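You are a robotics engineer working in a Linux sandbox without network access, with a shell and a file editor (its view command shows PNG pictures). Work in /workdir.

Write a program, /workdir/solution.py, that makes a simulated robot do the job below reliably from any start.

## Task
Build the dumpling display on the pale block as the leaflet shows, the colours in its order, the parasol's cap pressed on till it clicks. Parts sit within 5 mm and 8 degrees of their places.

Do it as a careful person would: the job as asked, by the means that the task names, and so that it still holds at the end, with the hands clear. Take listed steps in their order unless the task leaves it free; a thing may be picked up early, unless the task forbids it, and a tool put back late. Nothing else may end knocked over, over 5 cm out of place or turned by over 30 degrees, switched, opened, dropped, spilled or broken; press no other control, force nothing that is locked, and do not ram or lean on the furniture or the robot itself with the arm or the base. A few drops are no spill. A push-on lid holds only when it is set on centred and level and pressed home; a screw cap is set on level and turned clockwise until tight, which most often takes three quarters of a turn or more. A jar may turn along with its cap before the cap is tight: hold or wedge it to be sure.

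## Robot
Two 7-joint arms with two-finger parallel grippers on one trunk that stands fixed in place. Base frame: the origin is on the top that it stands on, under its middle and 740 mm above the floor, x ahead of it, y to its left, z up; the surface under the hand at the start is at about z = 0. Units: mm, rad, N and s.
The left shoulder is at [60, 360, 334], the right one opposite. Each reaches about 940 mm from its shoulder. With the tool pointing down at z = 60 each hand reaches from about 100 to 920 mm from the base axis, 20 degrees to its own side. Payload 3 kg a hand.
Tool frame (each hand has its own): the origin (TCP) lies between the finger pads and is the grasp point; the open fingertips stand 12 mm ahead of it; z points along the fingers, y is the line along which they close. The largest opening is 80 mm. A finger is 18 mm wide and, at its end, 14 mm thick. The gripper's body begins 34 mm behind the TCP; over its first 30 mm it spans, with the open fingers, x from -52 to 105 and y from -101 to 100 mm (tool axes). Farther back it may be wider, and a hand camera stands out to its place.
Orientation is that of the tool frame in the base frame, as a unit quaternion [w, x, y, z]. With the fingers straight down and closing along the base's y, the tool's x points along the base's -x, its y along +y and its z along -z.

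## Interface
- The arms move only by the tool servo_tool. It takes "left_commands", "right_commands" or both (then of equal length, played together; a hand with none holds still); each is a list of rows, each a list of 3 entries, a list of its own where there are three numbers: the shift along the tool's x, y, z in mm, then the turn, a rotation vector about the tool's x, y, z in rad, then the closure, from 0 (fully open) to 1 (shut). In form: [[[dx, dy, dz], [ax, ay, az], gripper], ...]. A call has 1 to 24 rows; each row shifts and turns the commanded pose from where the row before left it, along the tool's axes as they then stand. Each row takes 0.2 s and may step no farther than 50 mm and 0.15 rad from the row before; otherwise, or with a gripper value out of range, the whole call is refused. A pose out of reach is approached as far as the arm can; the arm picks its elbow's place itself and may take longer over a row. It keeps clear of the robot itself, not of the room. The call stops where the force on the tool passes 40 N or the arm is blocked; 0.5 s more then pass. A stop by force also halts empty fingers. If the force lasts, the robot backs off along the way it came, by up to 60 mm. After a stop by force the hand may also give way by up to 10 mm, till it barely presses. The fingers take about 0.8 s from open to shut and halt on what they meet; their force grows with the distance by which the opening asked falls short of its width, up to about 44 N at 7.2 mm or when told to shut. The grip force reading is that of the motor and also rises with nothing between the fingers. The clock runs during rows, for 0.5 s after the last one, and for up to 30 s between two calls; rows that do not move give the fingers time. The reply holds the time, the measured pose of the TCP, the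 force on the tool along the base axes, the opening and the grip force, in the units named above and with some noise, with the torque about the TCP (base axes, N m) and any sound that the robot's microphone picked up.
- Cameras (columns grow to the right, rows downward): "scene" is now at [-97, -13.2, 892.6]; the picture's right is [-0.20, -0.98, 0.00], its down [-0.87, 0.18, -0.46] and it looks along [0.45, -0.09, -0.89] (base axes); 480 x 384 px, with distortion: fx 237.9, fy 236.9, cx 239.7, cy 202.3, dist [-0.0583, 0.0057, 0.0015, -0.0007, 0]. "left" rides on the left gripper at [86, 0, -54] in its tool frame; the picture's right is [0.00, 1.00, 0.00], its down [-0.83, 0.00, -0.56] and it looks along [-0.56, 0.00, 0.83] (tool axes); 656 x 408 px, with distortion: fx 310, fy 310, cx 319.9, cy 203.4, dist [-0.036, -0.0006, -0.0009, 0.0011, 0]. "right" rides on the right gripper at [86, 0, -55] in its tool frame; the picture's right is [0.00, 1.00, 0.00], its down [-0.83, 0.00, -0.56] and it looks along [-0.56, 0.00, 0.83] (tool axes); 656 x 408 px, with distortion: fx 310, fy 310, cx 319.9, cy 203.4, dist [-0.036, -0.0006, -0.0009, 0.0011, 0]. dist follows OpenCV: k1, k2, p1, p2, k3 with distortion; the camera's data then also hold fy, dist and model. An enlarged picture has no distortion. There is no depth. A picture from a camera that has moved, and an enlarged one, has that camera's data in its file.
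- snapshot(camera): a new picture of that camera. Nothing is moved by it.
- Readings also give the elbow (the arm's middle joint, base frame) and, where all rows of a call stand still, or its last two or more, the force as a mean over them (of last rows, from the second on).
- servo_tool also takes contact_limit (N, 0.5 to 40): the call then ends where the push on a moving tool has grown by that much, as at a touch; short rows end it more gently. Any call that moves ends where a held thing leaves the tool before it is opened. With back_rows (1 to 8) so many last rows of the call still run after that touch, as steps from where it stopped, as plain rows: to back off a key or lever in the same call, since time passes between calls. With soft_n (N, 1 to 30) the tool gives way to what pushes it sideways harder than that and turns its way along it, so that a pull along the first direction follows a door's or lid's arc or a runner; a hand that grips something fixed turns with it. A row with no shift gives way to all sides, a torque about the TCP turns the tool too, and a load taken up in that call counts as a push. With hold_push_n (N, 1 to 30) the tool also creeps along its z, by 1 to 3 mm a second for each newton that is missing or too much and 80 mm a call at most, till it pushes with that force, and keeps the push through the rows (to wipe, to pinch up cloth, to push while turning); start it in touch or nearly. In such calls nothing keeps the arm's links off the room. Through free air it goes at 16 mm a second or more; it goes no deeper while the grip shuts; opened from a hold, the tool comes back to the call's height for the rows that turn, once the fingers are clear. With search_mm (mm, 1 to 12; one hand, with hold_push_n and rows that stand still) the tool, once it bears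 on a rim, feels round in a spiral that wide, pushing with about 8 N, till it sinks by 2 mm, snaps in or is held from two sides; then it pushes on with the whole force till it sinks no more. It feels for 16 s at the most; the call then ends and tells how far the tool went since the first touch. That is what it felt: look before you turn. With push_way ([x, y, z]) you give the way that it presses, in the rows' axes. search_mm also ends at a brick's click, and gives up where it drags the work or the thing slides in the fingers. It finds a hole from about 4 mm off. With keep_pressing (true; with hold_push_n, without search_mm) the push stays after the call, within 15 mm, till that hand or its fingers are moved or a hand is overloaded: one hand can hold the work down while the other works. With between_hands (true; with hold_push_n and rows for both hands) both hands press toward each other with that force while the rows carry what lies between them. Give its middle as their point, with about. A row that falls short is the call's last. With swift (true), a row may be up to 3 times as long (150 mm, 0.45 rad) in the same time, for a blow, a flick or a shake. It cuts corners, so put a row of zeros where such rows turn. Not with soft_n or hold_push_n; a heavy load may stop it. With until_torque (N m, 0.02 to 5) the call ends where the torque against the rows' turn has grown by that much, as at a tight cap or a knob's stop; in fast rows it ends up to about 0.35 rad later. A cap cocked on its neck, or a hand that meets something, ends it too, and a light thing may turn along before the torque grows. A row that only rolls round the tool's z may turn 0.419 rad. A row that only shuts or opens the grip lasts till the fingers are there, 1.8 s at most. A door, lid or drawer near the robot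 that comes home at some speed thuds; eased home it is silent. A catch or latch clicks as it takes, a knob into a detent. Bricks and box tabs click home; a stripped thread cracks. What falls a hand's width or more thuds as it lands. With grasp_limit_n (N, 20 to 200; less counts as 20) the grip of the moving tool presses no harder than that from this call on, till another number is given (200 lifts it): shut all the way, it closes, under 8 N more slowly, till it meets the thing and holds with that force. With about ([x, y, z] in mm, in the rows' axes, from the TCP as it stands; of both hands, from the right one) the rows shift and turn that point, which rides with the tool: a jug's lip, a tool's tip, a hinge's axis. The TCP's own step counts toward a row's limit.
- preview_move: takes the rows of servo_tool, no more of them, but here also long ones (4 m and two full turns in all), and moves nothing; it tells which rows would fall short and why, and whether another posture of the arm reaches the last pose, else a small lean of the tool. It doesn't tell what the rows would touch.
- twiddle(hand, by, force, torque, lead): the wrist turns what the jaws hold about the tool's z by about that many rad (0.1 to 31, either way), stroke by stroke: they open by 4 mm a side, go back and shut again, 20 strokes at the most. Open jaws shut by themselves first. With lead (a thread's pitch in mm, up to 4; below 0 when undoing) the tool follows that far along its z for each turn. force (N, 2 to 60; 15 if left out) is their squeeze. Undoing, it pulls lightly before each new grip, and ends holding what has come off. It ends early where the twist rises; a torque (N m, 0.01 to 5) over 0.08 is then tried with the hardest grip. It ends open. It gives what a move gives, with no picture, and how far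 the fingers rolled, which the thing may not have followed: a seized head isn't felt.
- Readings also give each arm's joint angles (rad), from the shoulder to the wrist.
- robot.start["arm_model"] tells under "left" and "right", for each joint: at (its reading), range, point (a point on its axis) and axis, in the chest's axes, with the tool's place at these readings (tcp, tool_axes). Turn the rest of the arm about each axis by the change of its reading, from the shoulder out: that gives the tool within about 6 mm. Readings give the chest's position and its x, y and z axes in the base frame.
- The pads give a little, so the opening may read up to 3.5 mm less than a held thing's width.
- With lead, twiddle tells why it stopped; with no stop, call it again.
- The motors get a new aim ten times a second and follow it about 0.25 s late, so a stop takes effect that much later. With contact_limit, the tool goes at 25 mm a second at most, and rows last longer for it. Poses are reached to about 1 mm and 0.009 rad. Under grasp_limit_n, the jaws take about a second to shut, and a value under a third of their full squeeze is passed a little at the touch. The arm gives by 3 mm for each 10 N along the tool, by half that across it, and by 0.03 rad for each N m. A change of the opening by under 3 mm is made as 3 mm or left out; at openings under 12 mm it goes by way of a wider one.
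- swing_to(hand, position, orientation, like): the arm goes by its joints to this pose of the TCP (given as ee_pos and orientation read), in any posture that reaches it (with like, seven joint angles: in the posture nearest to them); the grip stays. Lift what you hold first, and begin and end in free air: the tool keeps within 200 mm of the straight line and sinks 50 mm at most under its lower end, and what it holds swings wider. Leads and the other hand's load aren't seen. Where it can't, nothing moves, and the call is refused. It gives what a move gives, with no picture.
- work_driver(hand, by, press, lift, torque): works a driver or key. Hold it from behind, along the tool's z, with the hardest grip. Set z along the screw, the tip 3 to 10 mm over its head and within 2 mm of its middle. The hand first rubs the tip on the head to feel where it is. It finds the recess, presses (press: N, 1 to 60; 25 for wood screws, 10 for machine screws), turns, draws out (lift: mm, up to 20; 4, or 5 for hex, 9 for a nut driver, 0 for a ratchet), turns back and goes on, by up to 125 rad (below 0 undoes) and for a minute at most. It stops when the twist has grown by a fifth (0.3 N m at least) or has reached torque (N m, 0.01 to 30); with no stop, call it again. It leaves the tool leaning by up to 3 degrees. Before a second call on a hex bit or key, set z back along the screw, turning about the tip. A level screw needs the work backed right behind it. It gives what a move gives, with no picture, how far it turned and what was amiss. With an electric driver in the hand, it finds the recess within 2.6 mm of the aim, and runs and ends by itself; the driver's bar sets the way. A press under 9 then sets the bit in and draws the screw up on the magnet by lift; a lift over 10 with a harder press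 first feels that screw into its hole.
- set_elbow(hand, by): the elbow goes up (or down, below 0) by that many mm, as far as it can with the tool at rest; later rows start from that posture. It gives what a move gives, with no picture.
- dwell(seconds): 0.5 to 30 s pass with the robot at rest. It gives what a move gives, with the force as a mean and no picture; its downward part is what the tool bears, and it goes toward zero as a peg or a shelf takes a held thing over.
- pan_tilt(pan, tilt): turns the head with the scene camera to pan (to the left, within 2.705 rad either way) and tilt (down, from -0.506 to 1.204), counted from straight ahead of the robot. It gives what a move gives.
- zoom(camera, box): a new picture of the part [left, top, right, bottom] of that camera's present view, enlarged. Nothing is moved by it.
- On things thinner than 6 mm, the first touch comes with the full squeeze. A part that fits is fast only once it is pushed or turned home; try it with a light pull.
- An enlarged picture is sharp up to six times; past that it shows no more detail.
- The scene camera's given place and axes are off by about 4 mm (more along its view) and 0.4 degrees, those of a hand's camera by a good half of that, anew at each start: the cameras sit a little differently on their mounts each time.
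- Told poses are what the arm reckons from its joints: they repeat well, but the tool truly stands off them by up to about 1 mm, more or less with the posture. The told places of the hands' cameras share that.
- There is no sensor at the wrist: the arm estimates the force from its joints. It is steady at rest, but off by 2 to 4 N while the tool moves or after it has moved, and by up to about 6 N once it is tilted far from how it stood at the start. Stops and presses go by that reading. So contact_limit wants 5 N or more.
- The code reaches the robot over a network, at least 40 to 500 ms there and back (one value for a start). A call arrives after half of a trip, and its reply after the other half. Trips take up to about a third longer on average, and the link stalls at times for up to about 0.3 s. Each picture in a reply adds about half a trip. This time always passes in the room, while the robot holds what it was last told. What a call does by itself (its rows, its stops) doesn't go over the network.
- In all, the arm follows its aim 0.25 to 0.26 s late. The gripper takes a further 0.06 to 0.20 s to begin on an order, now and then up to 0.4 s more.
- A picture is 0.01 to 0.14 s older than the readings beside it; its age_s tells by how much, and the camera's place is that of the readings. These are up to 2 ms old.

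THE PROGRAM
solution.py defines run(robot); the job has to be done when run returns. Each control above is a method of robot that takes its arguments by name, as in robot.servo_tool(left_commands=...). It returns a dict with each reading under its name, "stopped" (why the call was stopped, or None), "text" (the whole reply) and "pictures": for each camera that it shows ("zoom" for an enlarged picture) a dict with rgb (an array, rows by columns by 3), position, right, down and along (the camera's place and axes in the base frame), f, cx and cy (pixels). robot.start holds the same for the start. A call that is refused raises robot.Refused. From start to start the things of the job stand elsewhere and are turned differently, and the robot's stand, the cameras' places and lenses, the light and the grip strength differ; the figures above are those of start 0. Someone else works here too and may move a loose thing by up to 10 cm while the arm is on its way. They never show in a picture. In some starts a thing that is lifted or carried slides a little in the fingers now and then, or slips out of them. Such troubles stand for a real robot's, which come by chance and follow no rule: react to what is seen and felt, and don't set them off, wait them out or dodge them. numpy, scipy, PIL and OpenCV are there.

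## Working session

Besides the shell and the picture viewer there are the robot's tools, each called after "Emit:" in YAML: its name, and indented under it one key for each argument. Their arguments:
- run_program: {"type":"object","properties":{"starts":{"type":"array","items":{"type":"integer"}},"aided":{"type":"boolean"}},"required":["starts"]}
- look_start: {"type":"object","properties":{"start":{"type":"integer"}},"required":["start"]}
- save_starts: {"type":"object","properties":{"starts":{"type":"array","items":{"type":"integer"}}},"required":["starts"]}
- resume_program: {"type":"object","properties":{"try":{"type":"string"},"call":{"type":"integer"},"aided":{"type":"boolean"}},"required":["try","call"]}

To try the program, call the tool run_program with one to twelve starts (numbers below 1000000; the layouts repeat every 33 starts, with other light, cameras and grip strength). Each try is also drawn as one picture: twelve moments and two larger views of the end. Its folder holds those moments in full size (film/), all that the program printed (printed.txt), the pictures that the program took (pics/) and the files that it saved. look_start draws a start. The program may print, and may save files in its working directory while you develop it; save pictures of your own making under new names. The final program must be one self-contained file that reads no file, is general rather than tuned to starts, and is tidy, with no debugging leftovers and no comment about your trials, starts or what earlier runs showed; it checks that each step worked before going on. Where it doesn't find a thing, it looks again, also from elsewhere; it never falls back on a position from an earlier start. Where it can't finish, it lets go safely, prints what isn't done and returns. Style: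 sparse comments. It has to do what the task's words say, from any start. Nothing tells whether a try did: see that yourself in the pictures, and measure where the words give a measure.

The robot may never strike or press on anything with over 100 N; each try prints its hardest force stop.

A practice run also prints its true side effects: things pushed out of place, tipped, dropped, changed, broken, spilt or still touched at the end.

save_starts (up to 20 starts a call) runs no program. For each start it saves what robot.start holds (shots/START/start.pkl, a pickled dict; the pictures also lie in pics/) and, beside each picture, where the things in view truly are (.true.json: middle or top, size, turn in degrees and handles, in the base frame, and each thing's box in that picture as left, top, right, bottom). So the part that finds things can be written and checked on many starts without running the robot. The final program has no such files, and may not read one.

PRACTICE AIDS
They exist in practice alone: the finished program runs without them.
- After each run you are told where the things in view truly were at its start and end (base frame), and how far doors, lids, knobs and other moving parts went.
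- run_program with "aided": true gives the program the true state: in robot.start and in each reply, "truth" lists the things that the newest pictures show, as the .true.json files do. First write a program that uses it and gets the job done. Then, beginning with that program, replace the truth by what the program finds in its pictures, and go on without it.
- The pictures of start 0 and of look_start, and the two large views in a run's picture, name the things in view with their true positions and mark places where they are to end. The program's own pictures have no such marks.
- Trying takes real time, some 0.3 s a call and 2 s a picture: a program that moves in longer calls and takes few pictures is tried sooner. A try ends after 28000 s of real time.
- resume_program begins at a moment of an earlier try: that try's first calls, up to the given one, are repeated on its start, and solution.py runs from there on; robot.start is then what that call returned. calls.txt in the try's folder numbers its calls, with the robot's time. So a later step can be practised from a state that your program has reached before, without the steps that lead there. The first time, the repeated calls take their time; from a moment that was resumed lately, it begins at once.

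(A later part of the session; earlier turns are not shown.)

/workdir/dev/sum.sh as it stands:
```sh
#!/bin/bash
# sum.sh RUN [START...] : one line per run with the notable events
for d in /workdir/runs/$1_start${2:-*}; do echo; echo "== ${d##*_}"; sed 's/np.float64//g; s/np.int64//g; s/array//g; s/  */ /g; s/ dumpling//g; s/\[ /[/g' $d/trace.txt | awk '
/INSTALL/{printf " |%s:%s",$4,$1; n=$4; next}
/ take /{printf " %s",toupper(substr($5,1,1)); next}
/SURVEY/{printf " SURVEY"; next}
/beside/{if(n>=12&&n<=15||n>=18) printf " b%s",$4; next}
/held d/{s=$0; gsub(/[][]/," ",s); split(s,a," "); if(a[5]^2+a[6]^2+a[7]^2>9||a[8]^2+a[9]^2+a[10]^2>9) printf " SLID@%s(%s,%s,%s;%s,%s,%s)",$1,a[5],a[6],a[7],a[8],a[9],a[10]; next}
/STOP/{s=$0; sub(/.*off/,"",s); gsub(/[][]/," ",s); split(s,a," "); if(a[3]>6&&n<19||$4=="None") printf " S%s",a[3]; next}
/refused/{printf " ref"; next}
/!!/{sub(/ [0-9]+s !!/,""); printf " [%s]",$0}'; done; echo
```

Emit:
run_program:
  starts: [44,49,42,53,33,35,43,38]

```text
start 44: the program ran to its end; ended at 868 s after 460 calls; force stops 0; side effects: none; picture: runs/039_start44/film.png
truly, at the start (base frame, mm): bamboo stick middle [221.0, -278.0, 85.0], turned -84.0 degrees; bamboo stick middle [226.0, -322.0, 85.0], turned -84.0 degrees; bamboo stick middle [231.0, -367.0, 85.0], turned -84.0 degrees; bamboo stick middle [236.0, -412.0, 85.0], turned -84.0 degrees; green dumpling middle [251.0, 248.0, 18.0], turned -94.0 degrees; white dumpling middle [379.0, 301.0, 18.0], turned -94.0 degrees; pink dumpling middle [199.0, 377.0, 18.0], turned -94.0 degrees; brown dumpling middle [312.0, 244.0, 18.0], turned -94.0 degrees; yellow dumpling middle [260.0, 372.0, 18.0], turned -94.0 degrees; green dumpling middle [322.0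, 367.0, 18.0], turned -94.0 degrees; green dumpling middle [194.0, 315.0, 18.0], turned -94.0 degrees; white dumpling middle [317.0, 305.0, 18.0], turned -94.0 degrees; pink dumpling middle [374.0, 239.0, 18.0], turned -94.0 degrees; brown dumpling middle [189.0, 253.0, 18.0], turned -94.0 degrees; yellow dumpling middle [384.0, 362.0, 18.0], turned -94.0 degrees; green dumpling middle [256.0, 310.0, 18.0], turned -94.0 degrees
truly, at the end (base frame, mm): bamboo stick middle [210.0, 43.0, 85.0], turned -90.0 degrees; bamboo stick middle [210.0, -12.0, 85.0], turned -90.0 degrees; bamboo stick middle [210.0, -67.0, 85.0], turned -90.0 degrees; bamboo stick middle [208.0, -122.0, 85.0], turned -89.0 degrees; green dumpling middle [210.0, 42.0, 81.0], turned -32.0 degrees; white dumpling middle [210.0, 43.0, 108.0], turned -63.0 degrees; pink dumpling middle [211.0, -67.0, 135.0], turned -155.0 degrees; brown dumpling middle [208.0, -123.0, 81.0], turned -80.0 degrees; yellow dumpling middle [208.0, -122.0, 108.0], turned -55.0 degrees; green dumpling middle [211.0, -12.0, 135.0], turned -109.0 degrees; green dumpling middle [208.0, -123.0, 135.0], turned -94.0 degrees; white dumpling middle [210.0, -67.0, 108.0], turned -78.0 degrees; pink dumpling middle [211.0, 43.0, 135.0], turned 126.0 degrees; brown dumpling middle [210.0, -11.0, 81.0], turned -34.0 degrees; yellow dumpling middle [210.0, -13.0, 108.0], turned -49.0 degrees; green dumpling middle [210.0, -67.0, 81.0], turned -46.0 degrees
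cap: the right arm was stopped on its way
cap: there is no way to bring the cap to its place
cap: there is no way to bring the cap to its place
cap: there is no way to bring the cap to its place
cap: there is no way to bring the cap to its place
cap: there is no way to bring the cap to its place
cap: there is no way to bring the cap to its place
cap: there is no way to bring the cap to its place
Stopped: the cap could not be put in its place. Not done: cap
heard 428 thud
calls 460 real 1711 in calls 1320
robot time 760

start 49: the program ran to its end; ended at 726 s after 430 calls; force stops 0; side effects: none; picture: runs/039_start49/film.png
truly, at the start (base frame, mm): bamboo stick middle [419.0, -434.0, 85.0], turned -73.0 degrees; green dumpling middle [320.0, 189.0, 18.0], turned -79.0 degrees; white dumpling middle [430.0, 273.0, 18.0], turned -79.0 degrees; pink dumpling middle [236.0, 299.0, 18.0], turned -79.0 degrees; brown dumpling middle [381.0, 201.0, 18.0], turned -79.0 degrees; yellow dumpling middle [297.0, 311.0, 18.0], turned -79.0 degrees; green dumpling middle [358.0, 322.0, 18.0], turned -79.0 degrees; green dumpling middle [248.0, 238.0, 18.0], turned -79.0 degrees; white dumpling middle [369.0, 261.0, 18.0], turned -79.0 degrees; pink dumpling middle [442.0, 212.0, 18.0], turned -79.0 degrees; brown dumpling middle [259.0, 177.0, 18.0], turned -79.0 degrees; yellow dumpling middle [418.0, 334.0, 18.0], turned -79.0 degrees; green dumpling middle [308.0, 250.0, 18.0], turned -79.0 degrees; blue sign middle [474.0, -390.0, 63.0], turned -73.0 degrees; parasol pole middle [501.0, -478.0, 102.0], turned -73.0 degrees; parasol canopy middle [217.0, -257.0, 19.0], turned -150.0 degrees
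truly, at the end (base frame, mm): bamboo stick middle [360.0, -7.0, 85.0], turned -90.0 degrees; bamboo stick middle [360.0, -117.0, 85.0], turned -90.0 degrees; bamboo stick middle [359.0, -172.0, 85.0], turned -90.0 degrees; green dumpling middle [357.0, -172.0, 135.0], turned -79.0 degrees; white dumpling middle [360.0, -7.0, 108.0], turned 163.0 degrees; pink dumpling middle [361.0, -7.0, 135.0], turned -37.0 degrees; brown dumpling middle [360.0, -62.0, 81.0], turned 178.0 degrees; yellow dumpling middle [360.0, -62.0, 108.0], turned -108.0 degrees; green dumpling middle [359.0, -62.0, 135.0], turned -93.0 degrees; green dumpling middle [360.0, -8.0, 81.0], turned -145.0 degrees; white dumpling middle [360.0, -116.0, 108.0], turned -124.0 degrees; pink dumpling middle [361.0, -117.0, 135.0], turned -169.0 degrees; brown dumpling middle [359.0, -172.0, 81.0], turned -32.0 degrees; yellow dumpling middle [358.0, -172.0, 108.0], turned -110.0 degrees; green dumpling middle [361.0, -117.0, 81.0], turned -94.0 degrees; blue sign middle [360.0, 50.0, 63.0], turned -90.0 degrees
cap: the fingers did not get the cap
cap: the fingers did not get the cap
heard 425 snap
calls 430 real 1471 in calls 1214
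robot time 726

start 42: the program ran to its end; ended at 752 s after 444 calls; force stops 0; side effects: none; picture: runs/039_start42/film.png
truly, at the start (base frame, mm): bamboo stick middle [460.0, -453.0, 85.0], turned -62.0 degrees; green dumpling middle [400.0, 232.0, 18.0], turned -85.0 degrees; white dumpling middle [517.0, 305.0, 18.0], turned -85.0 degrees; pink dumpling middle [327.0, 350.0, 18.0], turned -85.0 degrees; brown dumpling middle [461.0, 238.0, 18.0], turned -85.0 degrees; yellow dumpling middle [388.0, 356.0, 18.0], turned -85.0 degrees; green dumpling middle [450.0, 361.0, 18.0], turned -85.0 degrees; green dumpling middle [332.0, 288.0, 18.0], turned -85.0 degrees; white dumpling middle [456.0, 300.0, 18.0], turned -85.0 degrees; pink dumpling middle [523.0, 243.0, 18.0], turned -85.0 degrees; brown dumpling middle [338.0, 227.0, 18.0], turned -85.0 degrees; yellow dumpling middle [512.0, 367.0, 18.0], turned -85.0 degrees; green dumpling middle [394.0, 294.0, 18.0], turned -85.0 degrees; blue sign middle [464.0, -321.0, 63.0], turned -62.0 degrees; parasol pole middle [507.0, -402.0, 102.0], turned -62.0 degrees; parasol canopy middle [214.0, -488.0, 19.0], turned 158.0 degrees
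truly, at the end (base frame, mm): bamboo stick middle [310.0, 43.0, 85.0], turned -90.0 degrees; bamboo stick middle [312.0, -12.0, 85.0], turned -90.0 degrees; bamboo stick middle [310.0, -67.0, 85.0], turned -90.0 degrees; bamboo stick middle [309.0, -122.0, 85.0], turned 90.0 degrees; green dumpling middle [307.0, -121.0, 135.0], turned -175.0 degrees; white dumpling middle [310.0, 43.0, 108.0], turned -117.0 degrees; pink dumpling middle [311.0, 43.0, 135.0], turned -130.0 degrees; brown dumpling middle [312.0, -12.0, 81.0], turned -145.0 degrees; yellow dumpling middle [309.0, -122.0, 108.0], turned 122.0 degrees; green dumpling middle [310.0, 43.0, 81.0], turned -161.0 degrees; green dumpling middle [311.0, -67.0, 81.0], turned -135.0 degrees; white dumpling middle [311.0, -67.0, 108.0], turned -117.0 degrees; pink dumpling middle [309.0, -67.0, 135.0], turned 170.0 degrees; brown dumpling middle [309.0, -122.0, 81.0], turned -95.0 degrees; yellow dumpling middle [313.0, -12.0, 108.0], turned -9.0 degrees; green dumpling middle [313.0, -12.0, 135.0], turned -163.0 degrees
heard 439 snap
calls 444 real 1529 in calls 1291
robot time 752

start 53: the program ran to its end; ended at 883 s after 425 calls; force stops 5, the hardest at 55 N; side effects: none; picture: runs/039_start53/film.png
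truly, at the start (base frame, mm): bamboo stick middle [440.0, -265.0, 85.0], turned -117.0 degrees; bamboo stick middle [420.0, -306.0, 85.0], turned -117.0 degrees; bamboo stick middle [400.0, -346.0, 85.0], turned -117.0 degrees; bamboo stick middle [380.0, -386.0, 85.0], turned -117.0 degrees; green dumpling middle [304.0, 276.0, 18.0], turned -80.0 degrees; white dumpling middle [415.0, 359.0, 18.0], turned -80.0 degrees; pink dumpling middle [221.0, 387.0, 18.0], turned -80.0 degrees; brown dumpling middle [365.0, 287.0, 18.0], turned -80.0 degrees; yellow dumpling middle [282.0, 398.0, 18.0], turned -80.0 degrees; green dumpling middle [343.0, 409.0, 18.0], turned -80.0 degrees; green dumpling middle [232.0, 326.0, 18.0], turned -80.0 degrees; white dumpling middle [354.0, 348.0, 18.0], turned -80.0 degrees; pink dumpling middle [426.0, 298.0, 18.0], turned -80.0 degrees; brown dumpling middle [243.0, 265.0, 18.0], turned -80.0 degrees; yellow dumpling middle [404.0, 420.0, 18.0], turned -80.0 degrees; green dumpling middle [293.0, 337.0, 18.0], turned -80.0 degrees
truly, at the end (base frame, mm): bamboo stick middle [355.0, 92.0, 85.0], turned -90.0 degrees; bamboo stick middle [357.0, 37.0, 85.0], turned -90.0 degrees; bamboo stick middle [357.0, -18.0, 85.0], turned -90.0 degrees; bamboo stick middle [241.0, 33.0, 2.0], turned -23.0 degrees; green dumpling middle [310.0, 292.0, 18.0], turned -73.0 degrees; white dumpling middle [412.0, 387.0, 18.0], turned -73.0 degrees; pink dumpling middle [215.0, 394.0, 18.0], turned -73.0 degrees; brown dumpling middle [370.0, 309.0, 18.0], turned -73.0 degrees; yellow dumpling middle [275.0, 412.0, 18.0], turned -73.0 degrees; green dumpling middle [335.0, 428.0, 18.0], turned -74.0 degrees; green dumpling middle [233.0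, 335.0, 18.0], turned -73.0 degrees; white dumpling middle [352.0, 369.0, 18.0], turned -74.0 degrees; pink dumpling middle [429.0, 327.0, 18.0], turned -73.0 degrees; brown dumpling middle [251.0, 275.0, 18.0], turned -73.0 degrees; yellow dumpling middle [395.0, 446.0, 18.0], turned -74.0 degrees; green dumpling middle [292.0, 352.0, 18.0], turned -73.0 degrees
stick: the stick does not go in
stick: there is no way to bring the stick to its place
stick: there is no way to bring the stick to its place
stick: there is no way to bring the stick to its place
stick: there is no way to bring the stick to its place
stick: there is no way to bring the stick to its place
stick: there is no way to bring the stick to its place
stick: there is no way to bring the stick to its place
Stopped: the stick could not be put in its place. Not done: stick, green dumpling, brown dumpling, green dumpling, brown dumpling, white dumpling, yellow dumpling, white dumpling, yellow dumpling, pink dumpling, green dumpling, pink dumpling, green dumpling, sign, pole, canopy, cap
heard 198 thud
calls 425 real 2166 in calls 1415
robot time 280

start 33: the program ran to its end; ended at 933 s after 525 calls; force stops 0; side effects: none; picture: runs/039_start33/film.png
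truly, at the start (base frame, mm): bamboo stick middle [405.0, -361.0, 85.0], turned -104.0 degrees; bamboo stick middle [394.0, -405.0, 85.0], turned -104.0 degrees; bamboo stick middle [383.0, -449.0, 85.0], turned -104.0 degrees; bamboo stick middle [372.0, -492.0, 85.0], turned -104.0 degrees; green dumpling middle [261.0, 207.0, 18.0], turned -113.0 degrees; white dumpling middle [400.0, 215.0, 18.0], turned -113.0 degrees; pink dumpling middle [253.0, 345.0, 18.0], turned -113.0 degrees; brown dumpling middle [318.0, 182.0, 18.0], turned -113.0 degrees; yellow dumpling middle [310.0, 321.0, 18.0], turned -113.0 degrees; green dumpling middle [367.0, 296.0, 18.0], turned -113.0 degrees; green dumpling middle [229.0, 288.0, 18.0], turned -113.0 degrees; white dumpling middle [343.0, 239.0, 18.0], turned -113.0 degrees; pink dumpling middle [375.0, 158.0, 18.0], turned -113.0 degrees; brown dumpling middle [204.0, 231.0, 18.0], turned -113.0 degrees; yellow dumpling middle [424.0, 272.0, 18.0], turned -113.0 degrees; green dumpling middle [286.0, 264.0, 18.0], turned -113.0 degrees
truly, at the end (base frame, mm): bamboo stick middle [358.0, -7.0, 85.0], turned -90.0 degrees; bamboo stick middle [362.0, -117.0, 85.0], turned -90.0 degrees; bamboo stick middle [360.0, -172.0, 85.0], turned -89.0 degrees; green dumpling middle [359.0, -172.0, 135.0], turned -97.0 degrees; white dumpling middle [357.0, -7.0, 108.0], turned 172.0 degrees; pink dumpling middle [357.0, -7.0, 135.0], turned -129.0 degrees; brown dumpling middle [363.0, -62.0, 81.0], turned -90.0 degrees; yellow dumpling middle [364.0, -62.0, 108.0], turned -113.0 degrees; green dumpling middle [362.0, -117.0, 81.0], turned 141.0 degrees; green dumpling middle [357.0, -7.0, 81.0], turned -133.0 degrees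; white dumpling middle [362.0, -116.0, 108.0], turned -160.0 degrees; pink dumpling middle [364.0, -117.0, 135.0], turned -26.0 degrees; brown dumpling middle [360.0, -172.0, 81.0], turned -66.0 degrees; yellow dumpling middle [360.0, -172.0, 108.0], turned -142.0 degrees; green dumpling middle [364.0, -61.0, 135.0], turned -114.0 degrees; blue sign middle [360.0, 50.0, 63.0], turned -90.0 degrees
canopy: the canopy does not go in
heard 520 snap
calls 525 real 1964 in calls 1660
robot time 932

start 35: the program ran to its end; ended at 697 s after 420 calls; force stops 0; side effects: none; picture: runs/039_start35/film.png
truly, at the start (base frame, mm): green dumpling middle [265.0, 195.0, 18.0], turned -105.0 degrees; white dumpling middle [401.0, 222.0, 18.0], turned -105.0 degrees; pink dumpling middle [238.0, 331.0, 18.0], turned -105.0 degrees; brown dumpling middle [325.0, 178.0, 18.0], turned -105.0 degrees; yellow dumpling middle [298.0, 314.0, 18.0], turned -105.0 degrees; green dumpling middle [358.0, 298.0, 18.0], turned -105.0 degrees; green dumpling middle [222.0, 271.0, 18.0], turned -105.0 degrees; white dumpling middle [341.0, 238.0, 18.0], turned -105.0 degrees; pink dumpling middle [385.0, 162.0, 18.0], turned -105.0 degrees; brown dumpling middle [205.0, 211.0, 18.0], turned -105.0 degrees; yellow dumpling middle [417.0, 282.0, 18.0], turned -105.0 degrees; green dumpling middle [281.0, 254.0, 18.0], turned -105.0 degrees; blue sign middle [490.0, -377.0, 63.0], turned -92.0 degrees; parasol pole middle [486.0, -469.0, 102.0], turned -92.0 degrees; parasol canopy middle [193.0, -228.0, 19.0], turned -178.0 degrees; display leaflet middle [595.0, -90.0, 133.0], turned -90.0 degrees
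truly, at the end (base frame, mm): bamboo stick middle [360.0, -7.0, 85.0], turned -90.0 degrees; bamboo stick middle [360.0, -62.0, 85.0], turned -90.0 degrees; bamboo stick middle [360.0, -117.0, 85.0], turned -90.0 degrees; bamboo stick middle [358.0, -172.0, 85.0], turned -90.0 degrees; green dumpling middle [359.0, -62.0, 135.0], turned -105.0 degrees; white dumpling middle [360.0, -6.0, 108.0], turned -107.0 degrees; pink dumpling middle [360.0, -117.0, 135.0], turned -164.0 degrees; brown dumpling middle [361.0, -62.0, 81.0], turned 132.0 degrees; yellow dumpling middle [360.0, -62.0, 108.0], turned -149.0 degrees; green dumpling middle [360.0, -7.0, 81.0], turned 166.0 degrees; green dumpling middle [360.0, -117.0, 81.0], turned -138.0 degrees; white dumpling middle [360.0, -117.0, 108.0], turned -153.0 degrees; pink dumpling middle [361.0, -7.0, 135.0], turned 165.0 degrees; brown dumpling middle [357.0, -172.0, 81.0], turned -47.0 degrees; yellow dumpling middle [356.0, -172.0, 108.0], turned -167.0 degrees; green dumpling middle [356.0, -172.0, 135.0], turned -121.0 degrees
heard 415 snap
calls 420 real 1398 in calls 1180
robot time 697

start 43: the program ran to its end; ended at 815 s after 436 calls; force stops 0; side effects: none; picture: runs/039_start43/film.png
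truly, at the start (base frame, mm): bamboo stick middle [343.0, -340.0, 85.0], turned -87.0 degrees; bamboo stick middle [346.0, -385.0, 85.0], turned -87.0 degrees; bamboo stick middle [348.0, -430.0, 85.0], turned -87.0 degrees; bamboo stick middle [350.0, -475.0, 85.0], turned -87.0 degrees; green dumpling middle [377.0, 195.0, 18.0], turned -91.0 degrees; white dumpling middle [502.0, 255.0, 18.0], turned -91.0 degrees; pink dumpling middle [316.0, 319.0, 18.0], turned -91.0 degrees; brown dumpling middle [439.0, 194.0, 18.0], turned -91.0 degrees; yellow dumpling middle [378.0, 319.0, 18.0], turned -91.0 degrees; green dumpling middle [440.0, 318.0, 18.0], turned -91.0 degrees; green dumpling middle [316.0, 257.0, 18.0], turned -91.0 degrees; white dumpling middle [440.0, 256.0, 18.0], turned -91.0 degrees; pink dumpling middle [501.0, 193.0, 18.0], turned -91.0 degrees; brown dumpling middle [315.0, 195.0, 18.0], turned -91.0 degrees; yellow dumpling middle [502.0, 317.0, 18.0], turned -91.0 degrees; green dumpling middle [378.0, 257.0, 18.0], turned -91.0 degrees
truly, at the end (base frame, mm): bamboo stick middle [358.0, -7.0, 85.0], turned -90.0 degrees; bamboo stick middle [360.0, -117.0, 85.0], turned -88.0 degrees; bamboo stick middle [360.0, -172.0, 85.0], turned -89.0 degrees; green dumpling middle [361.0, -63.0, 135.0], turned -121.0 degrees; white dumpling middle [356.0, -7.0, 108.0], turned -149.0 degrees; pink dumpling middle [357.0, -7.0, 135.0], turned -46.0 degrees; brown dumpling middle [360.0, -62.0, 81.0], turned -178.0 degrees; yellow dumpling middle [360.0, -172.0, 108.0], turned -92.0 degrees; green dumpling middle [357.0, -7.0, 81.0], turned 167.0 degrees; green dumpling middle [360.0, -117.0, 81.0], turned -118.0 degrees; white dumpling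 middle [360.0, -116.0, 108.0], turned -177.0 degrees; pink dumpling middle [361.0, -117.0, 135.0], turned -152.0 degrees; brown dumpling middle [359.0, -172.0, 81.0], turned 165.0 degrees; yellow dumpling middle [360.0, -62.0, 108.0], turned -16.0 degrees; green dumpling middle [359.0, -172.0, 135.0], turned -151.0 degrees; blue sign middle [360.0, 50.0, 63.0], turned -90.0 degrees
cap: the fingers did not get the cap
heard 431 snap
calls 436 real 1700 in calls 1448
robot time 814

start 38: the program ran to its end; ended at 708 s after 406 calls; force stops 0; side effects: none; picture: runs/039_start38/film.png
truly, at the start (base frame, mm): bamboo stick middle [288.0, -326.0, 85.0], turned -89.0 degrees; bamboo stick middle [289.0, -371.0, 85.0], turned -89.0 degrees; bamboo stick middle [290.0, -416.0, 85.0], turned -89.0 degrees; bamboo stick middle [290.0, -461.0, 85.0], turned -89.0 degrees; green dumpling middle [266.0, 245.0, 18.0], turned -91.0 degrees; white dumpling middle [391.0, 304.0, 18.0], turned -91.0 degrees; pink dumpling middle [206.0, 371.0, 18.0], turned -91.0 degrees; brown dumpling middle [328.0, 244.0, 18.0], turned -91.0 degrees; yellow dumpling middle [268.0, 369.0, 18.0], turned -91.0 degrees; green dumpling middle [330.0, 368.0, 18.0], turned -91.0 degrees; green dumpling middle [205.0, 309.0, 18.0], turned -91.0 degrees; white dumpling middle [329.0, 306.0, 18.0], turned -91.0 degrees; pink dumpling middle [390.0, 242.0, 18.0], turned -91.0 degrees; brown dumpling middle [204.0, 247.0, 18.0], turned -91.0 degrees; yellow dumpling middle [392.0, 366.0, 18.0], turned -91.0 degrees; green dumpling middle [267.0, 307.0, 18.0], turned -91.0 degrees
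truly, at the end (base frame, mm): bamboo stick middle [310.0, 43.0, 85.0], turned -90.0 degrees; bamboo stick middle [309.0, -12.0, 85.0], turned -91.0 degrees; bamboo stick middle [312.0, -67.0, 85.0], turned -90.0 degrees; bamboo stick middle [309.0, -122.0, 85.0], turned -90.0 degrees; green dumpling middle [310.0, 43.0, 81.0], turned -164.0 degrees; white dumpling middle [313.0, -66.0, 108.0], turned -154.0 degrees; pink dumpling middle [314.0, -67.0, 135.0], turned -76.0 degrees; brown dumpling middle [309.0, -11.0, 81.0], turned -91.0 degrees; yellow dumpling middle [309.0, -122.0, 108.0], turned -165.0 degrees; green dumpling middle [313.0, -67.0, 81.0], turned 150.0 degrees; green dumpling middle [307.0, -122.0, 135.0], turned -121.0 degrees; white dumpling middle [309.0, 43.0, 108.0], turned -136.0 degrees; pink dumpling middle [309.0, 44.0, 135.0], turned -141.0 degrees; brown dumpling middle [309.0, -122.0, 81.0], turned -45.0 degrees; yellow dumpling middle [308.0, -12.0, 108.0], turned -90.0 degrees; green dumpling middle [308.0, -12.0, 135.0], turned 119.0 degrees
heard 401 snap
calls 406 real 1529 in calls 1321
robot time 708
```

```bash
cd /workdir; wc -l dev/src/*; ls dev; dev/sum.sh 039 53 | head -80
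```

```text
  131 dev/src/a_geom.py
  179 dev/src/b_parts.py
  167 dev/src/c_arm.py
  142 dev/src/d_plan.py
  240 dev/src/e_vision.py
  155 dev/src/f_find.py
  687 dev/src/g_job.py
 1701 total
all.py
all.sh
base0.py
build.sh
drops.sh
ed.py
ev.py
fake.py
fall.py
fall.sh
fits.py
fplan.py
fplan.sh
lay.py
layouts.pkl
lib.py
mk.py
mont.py
probe1.py
probe2.py
probe3.py
probe4.py
probe5.py
probe6.py
probe7.py
rec.py
src
src_0027
src_0240
src_0320
st.py
sum.sh
survey1.py
t1.py
t2.py
t3.py
t4.py
t5.py
t6.py
tail.py
tr.sh
vis0.py
why.py

== start53
 SURVEY |0:48 R |1:66 R |2:80 R |3:97 R S34.9 SLID@117(3.7,0.4,0.4;-0.2,1.3,0.1) S50. S50. SLID@141(15.2,2.3,-6.9;-1.5,6.,2.8) S30.2 S60.9 S30. S59.9 S30.1 S59.1 SLID@183(1.2,-0.3,-0.7;-2.4,-1.7,22.1) S28.3 S51.7 [197 give the stick does not go in] [197 give no room for the right hand] [199 swing the right arm was stopped on its way] [202 give the stick slipped out] SURVEY SURVEY SURVEY SURVEY SURVEY SURVEY SURVEY
```

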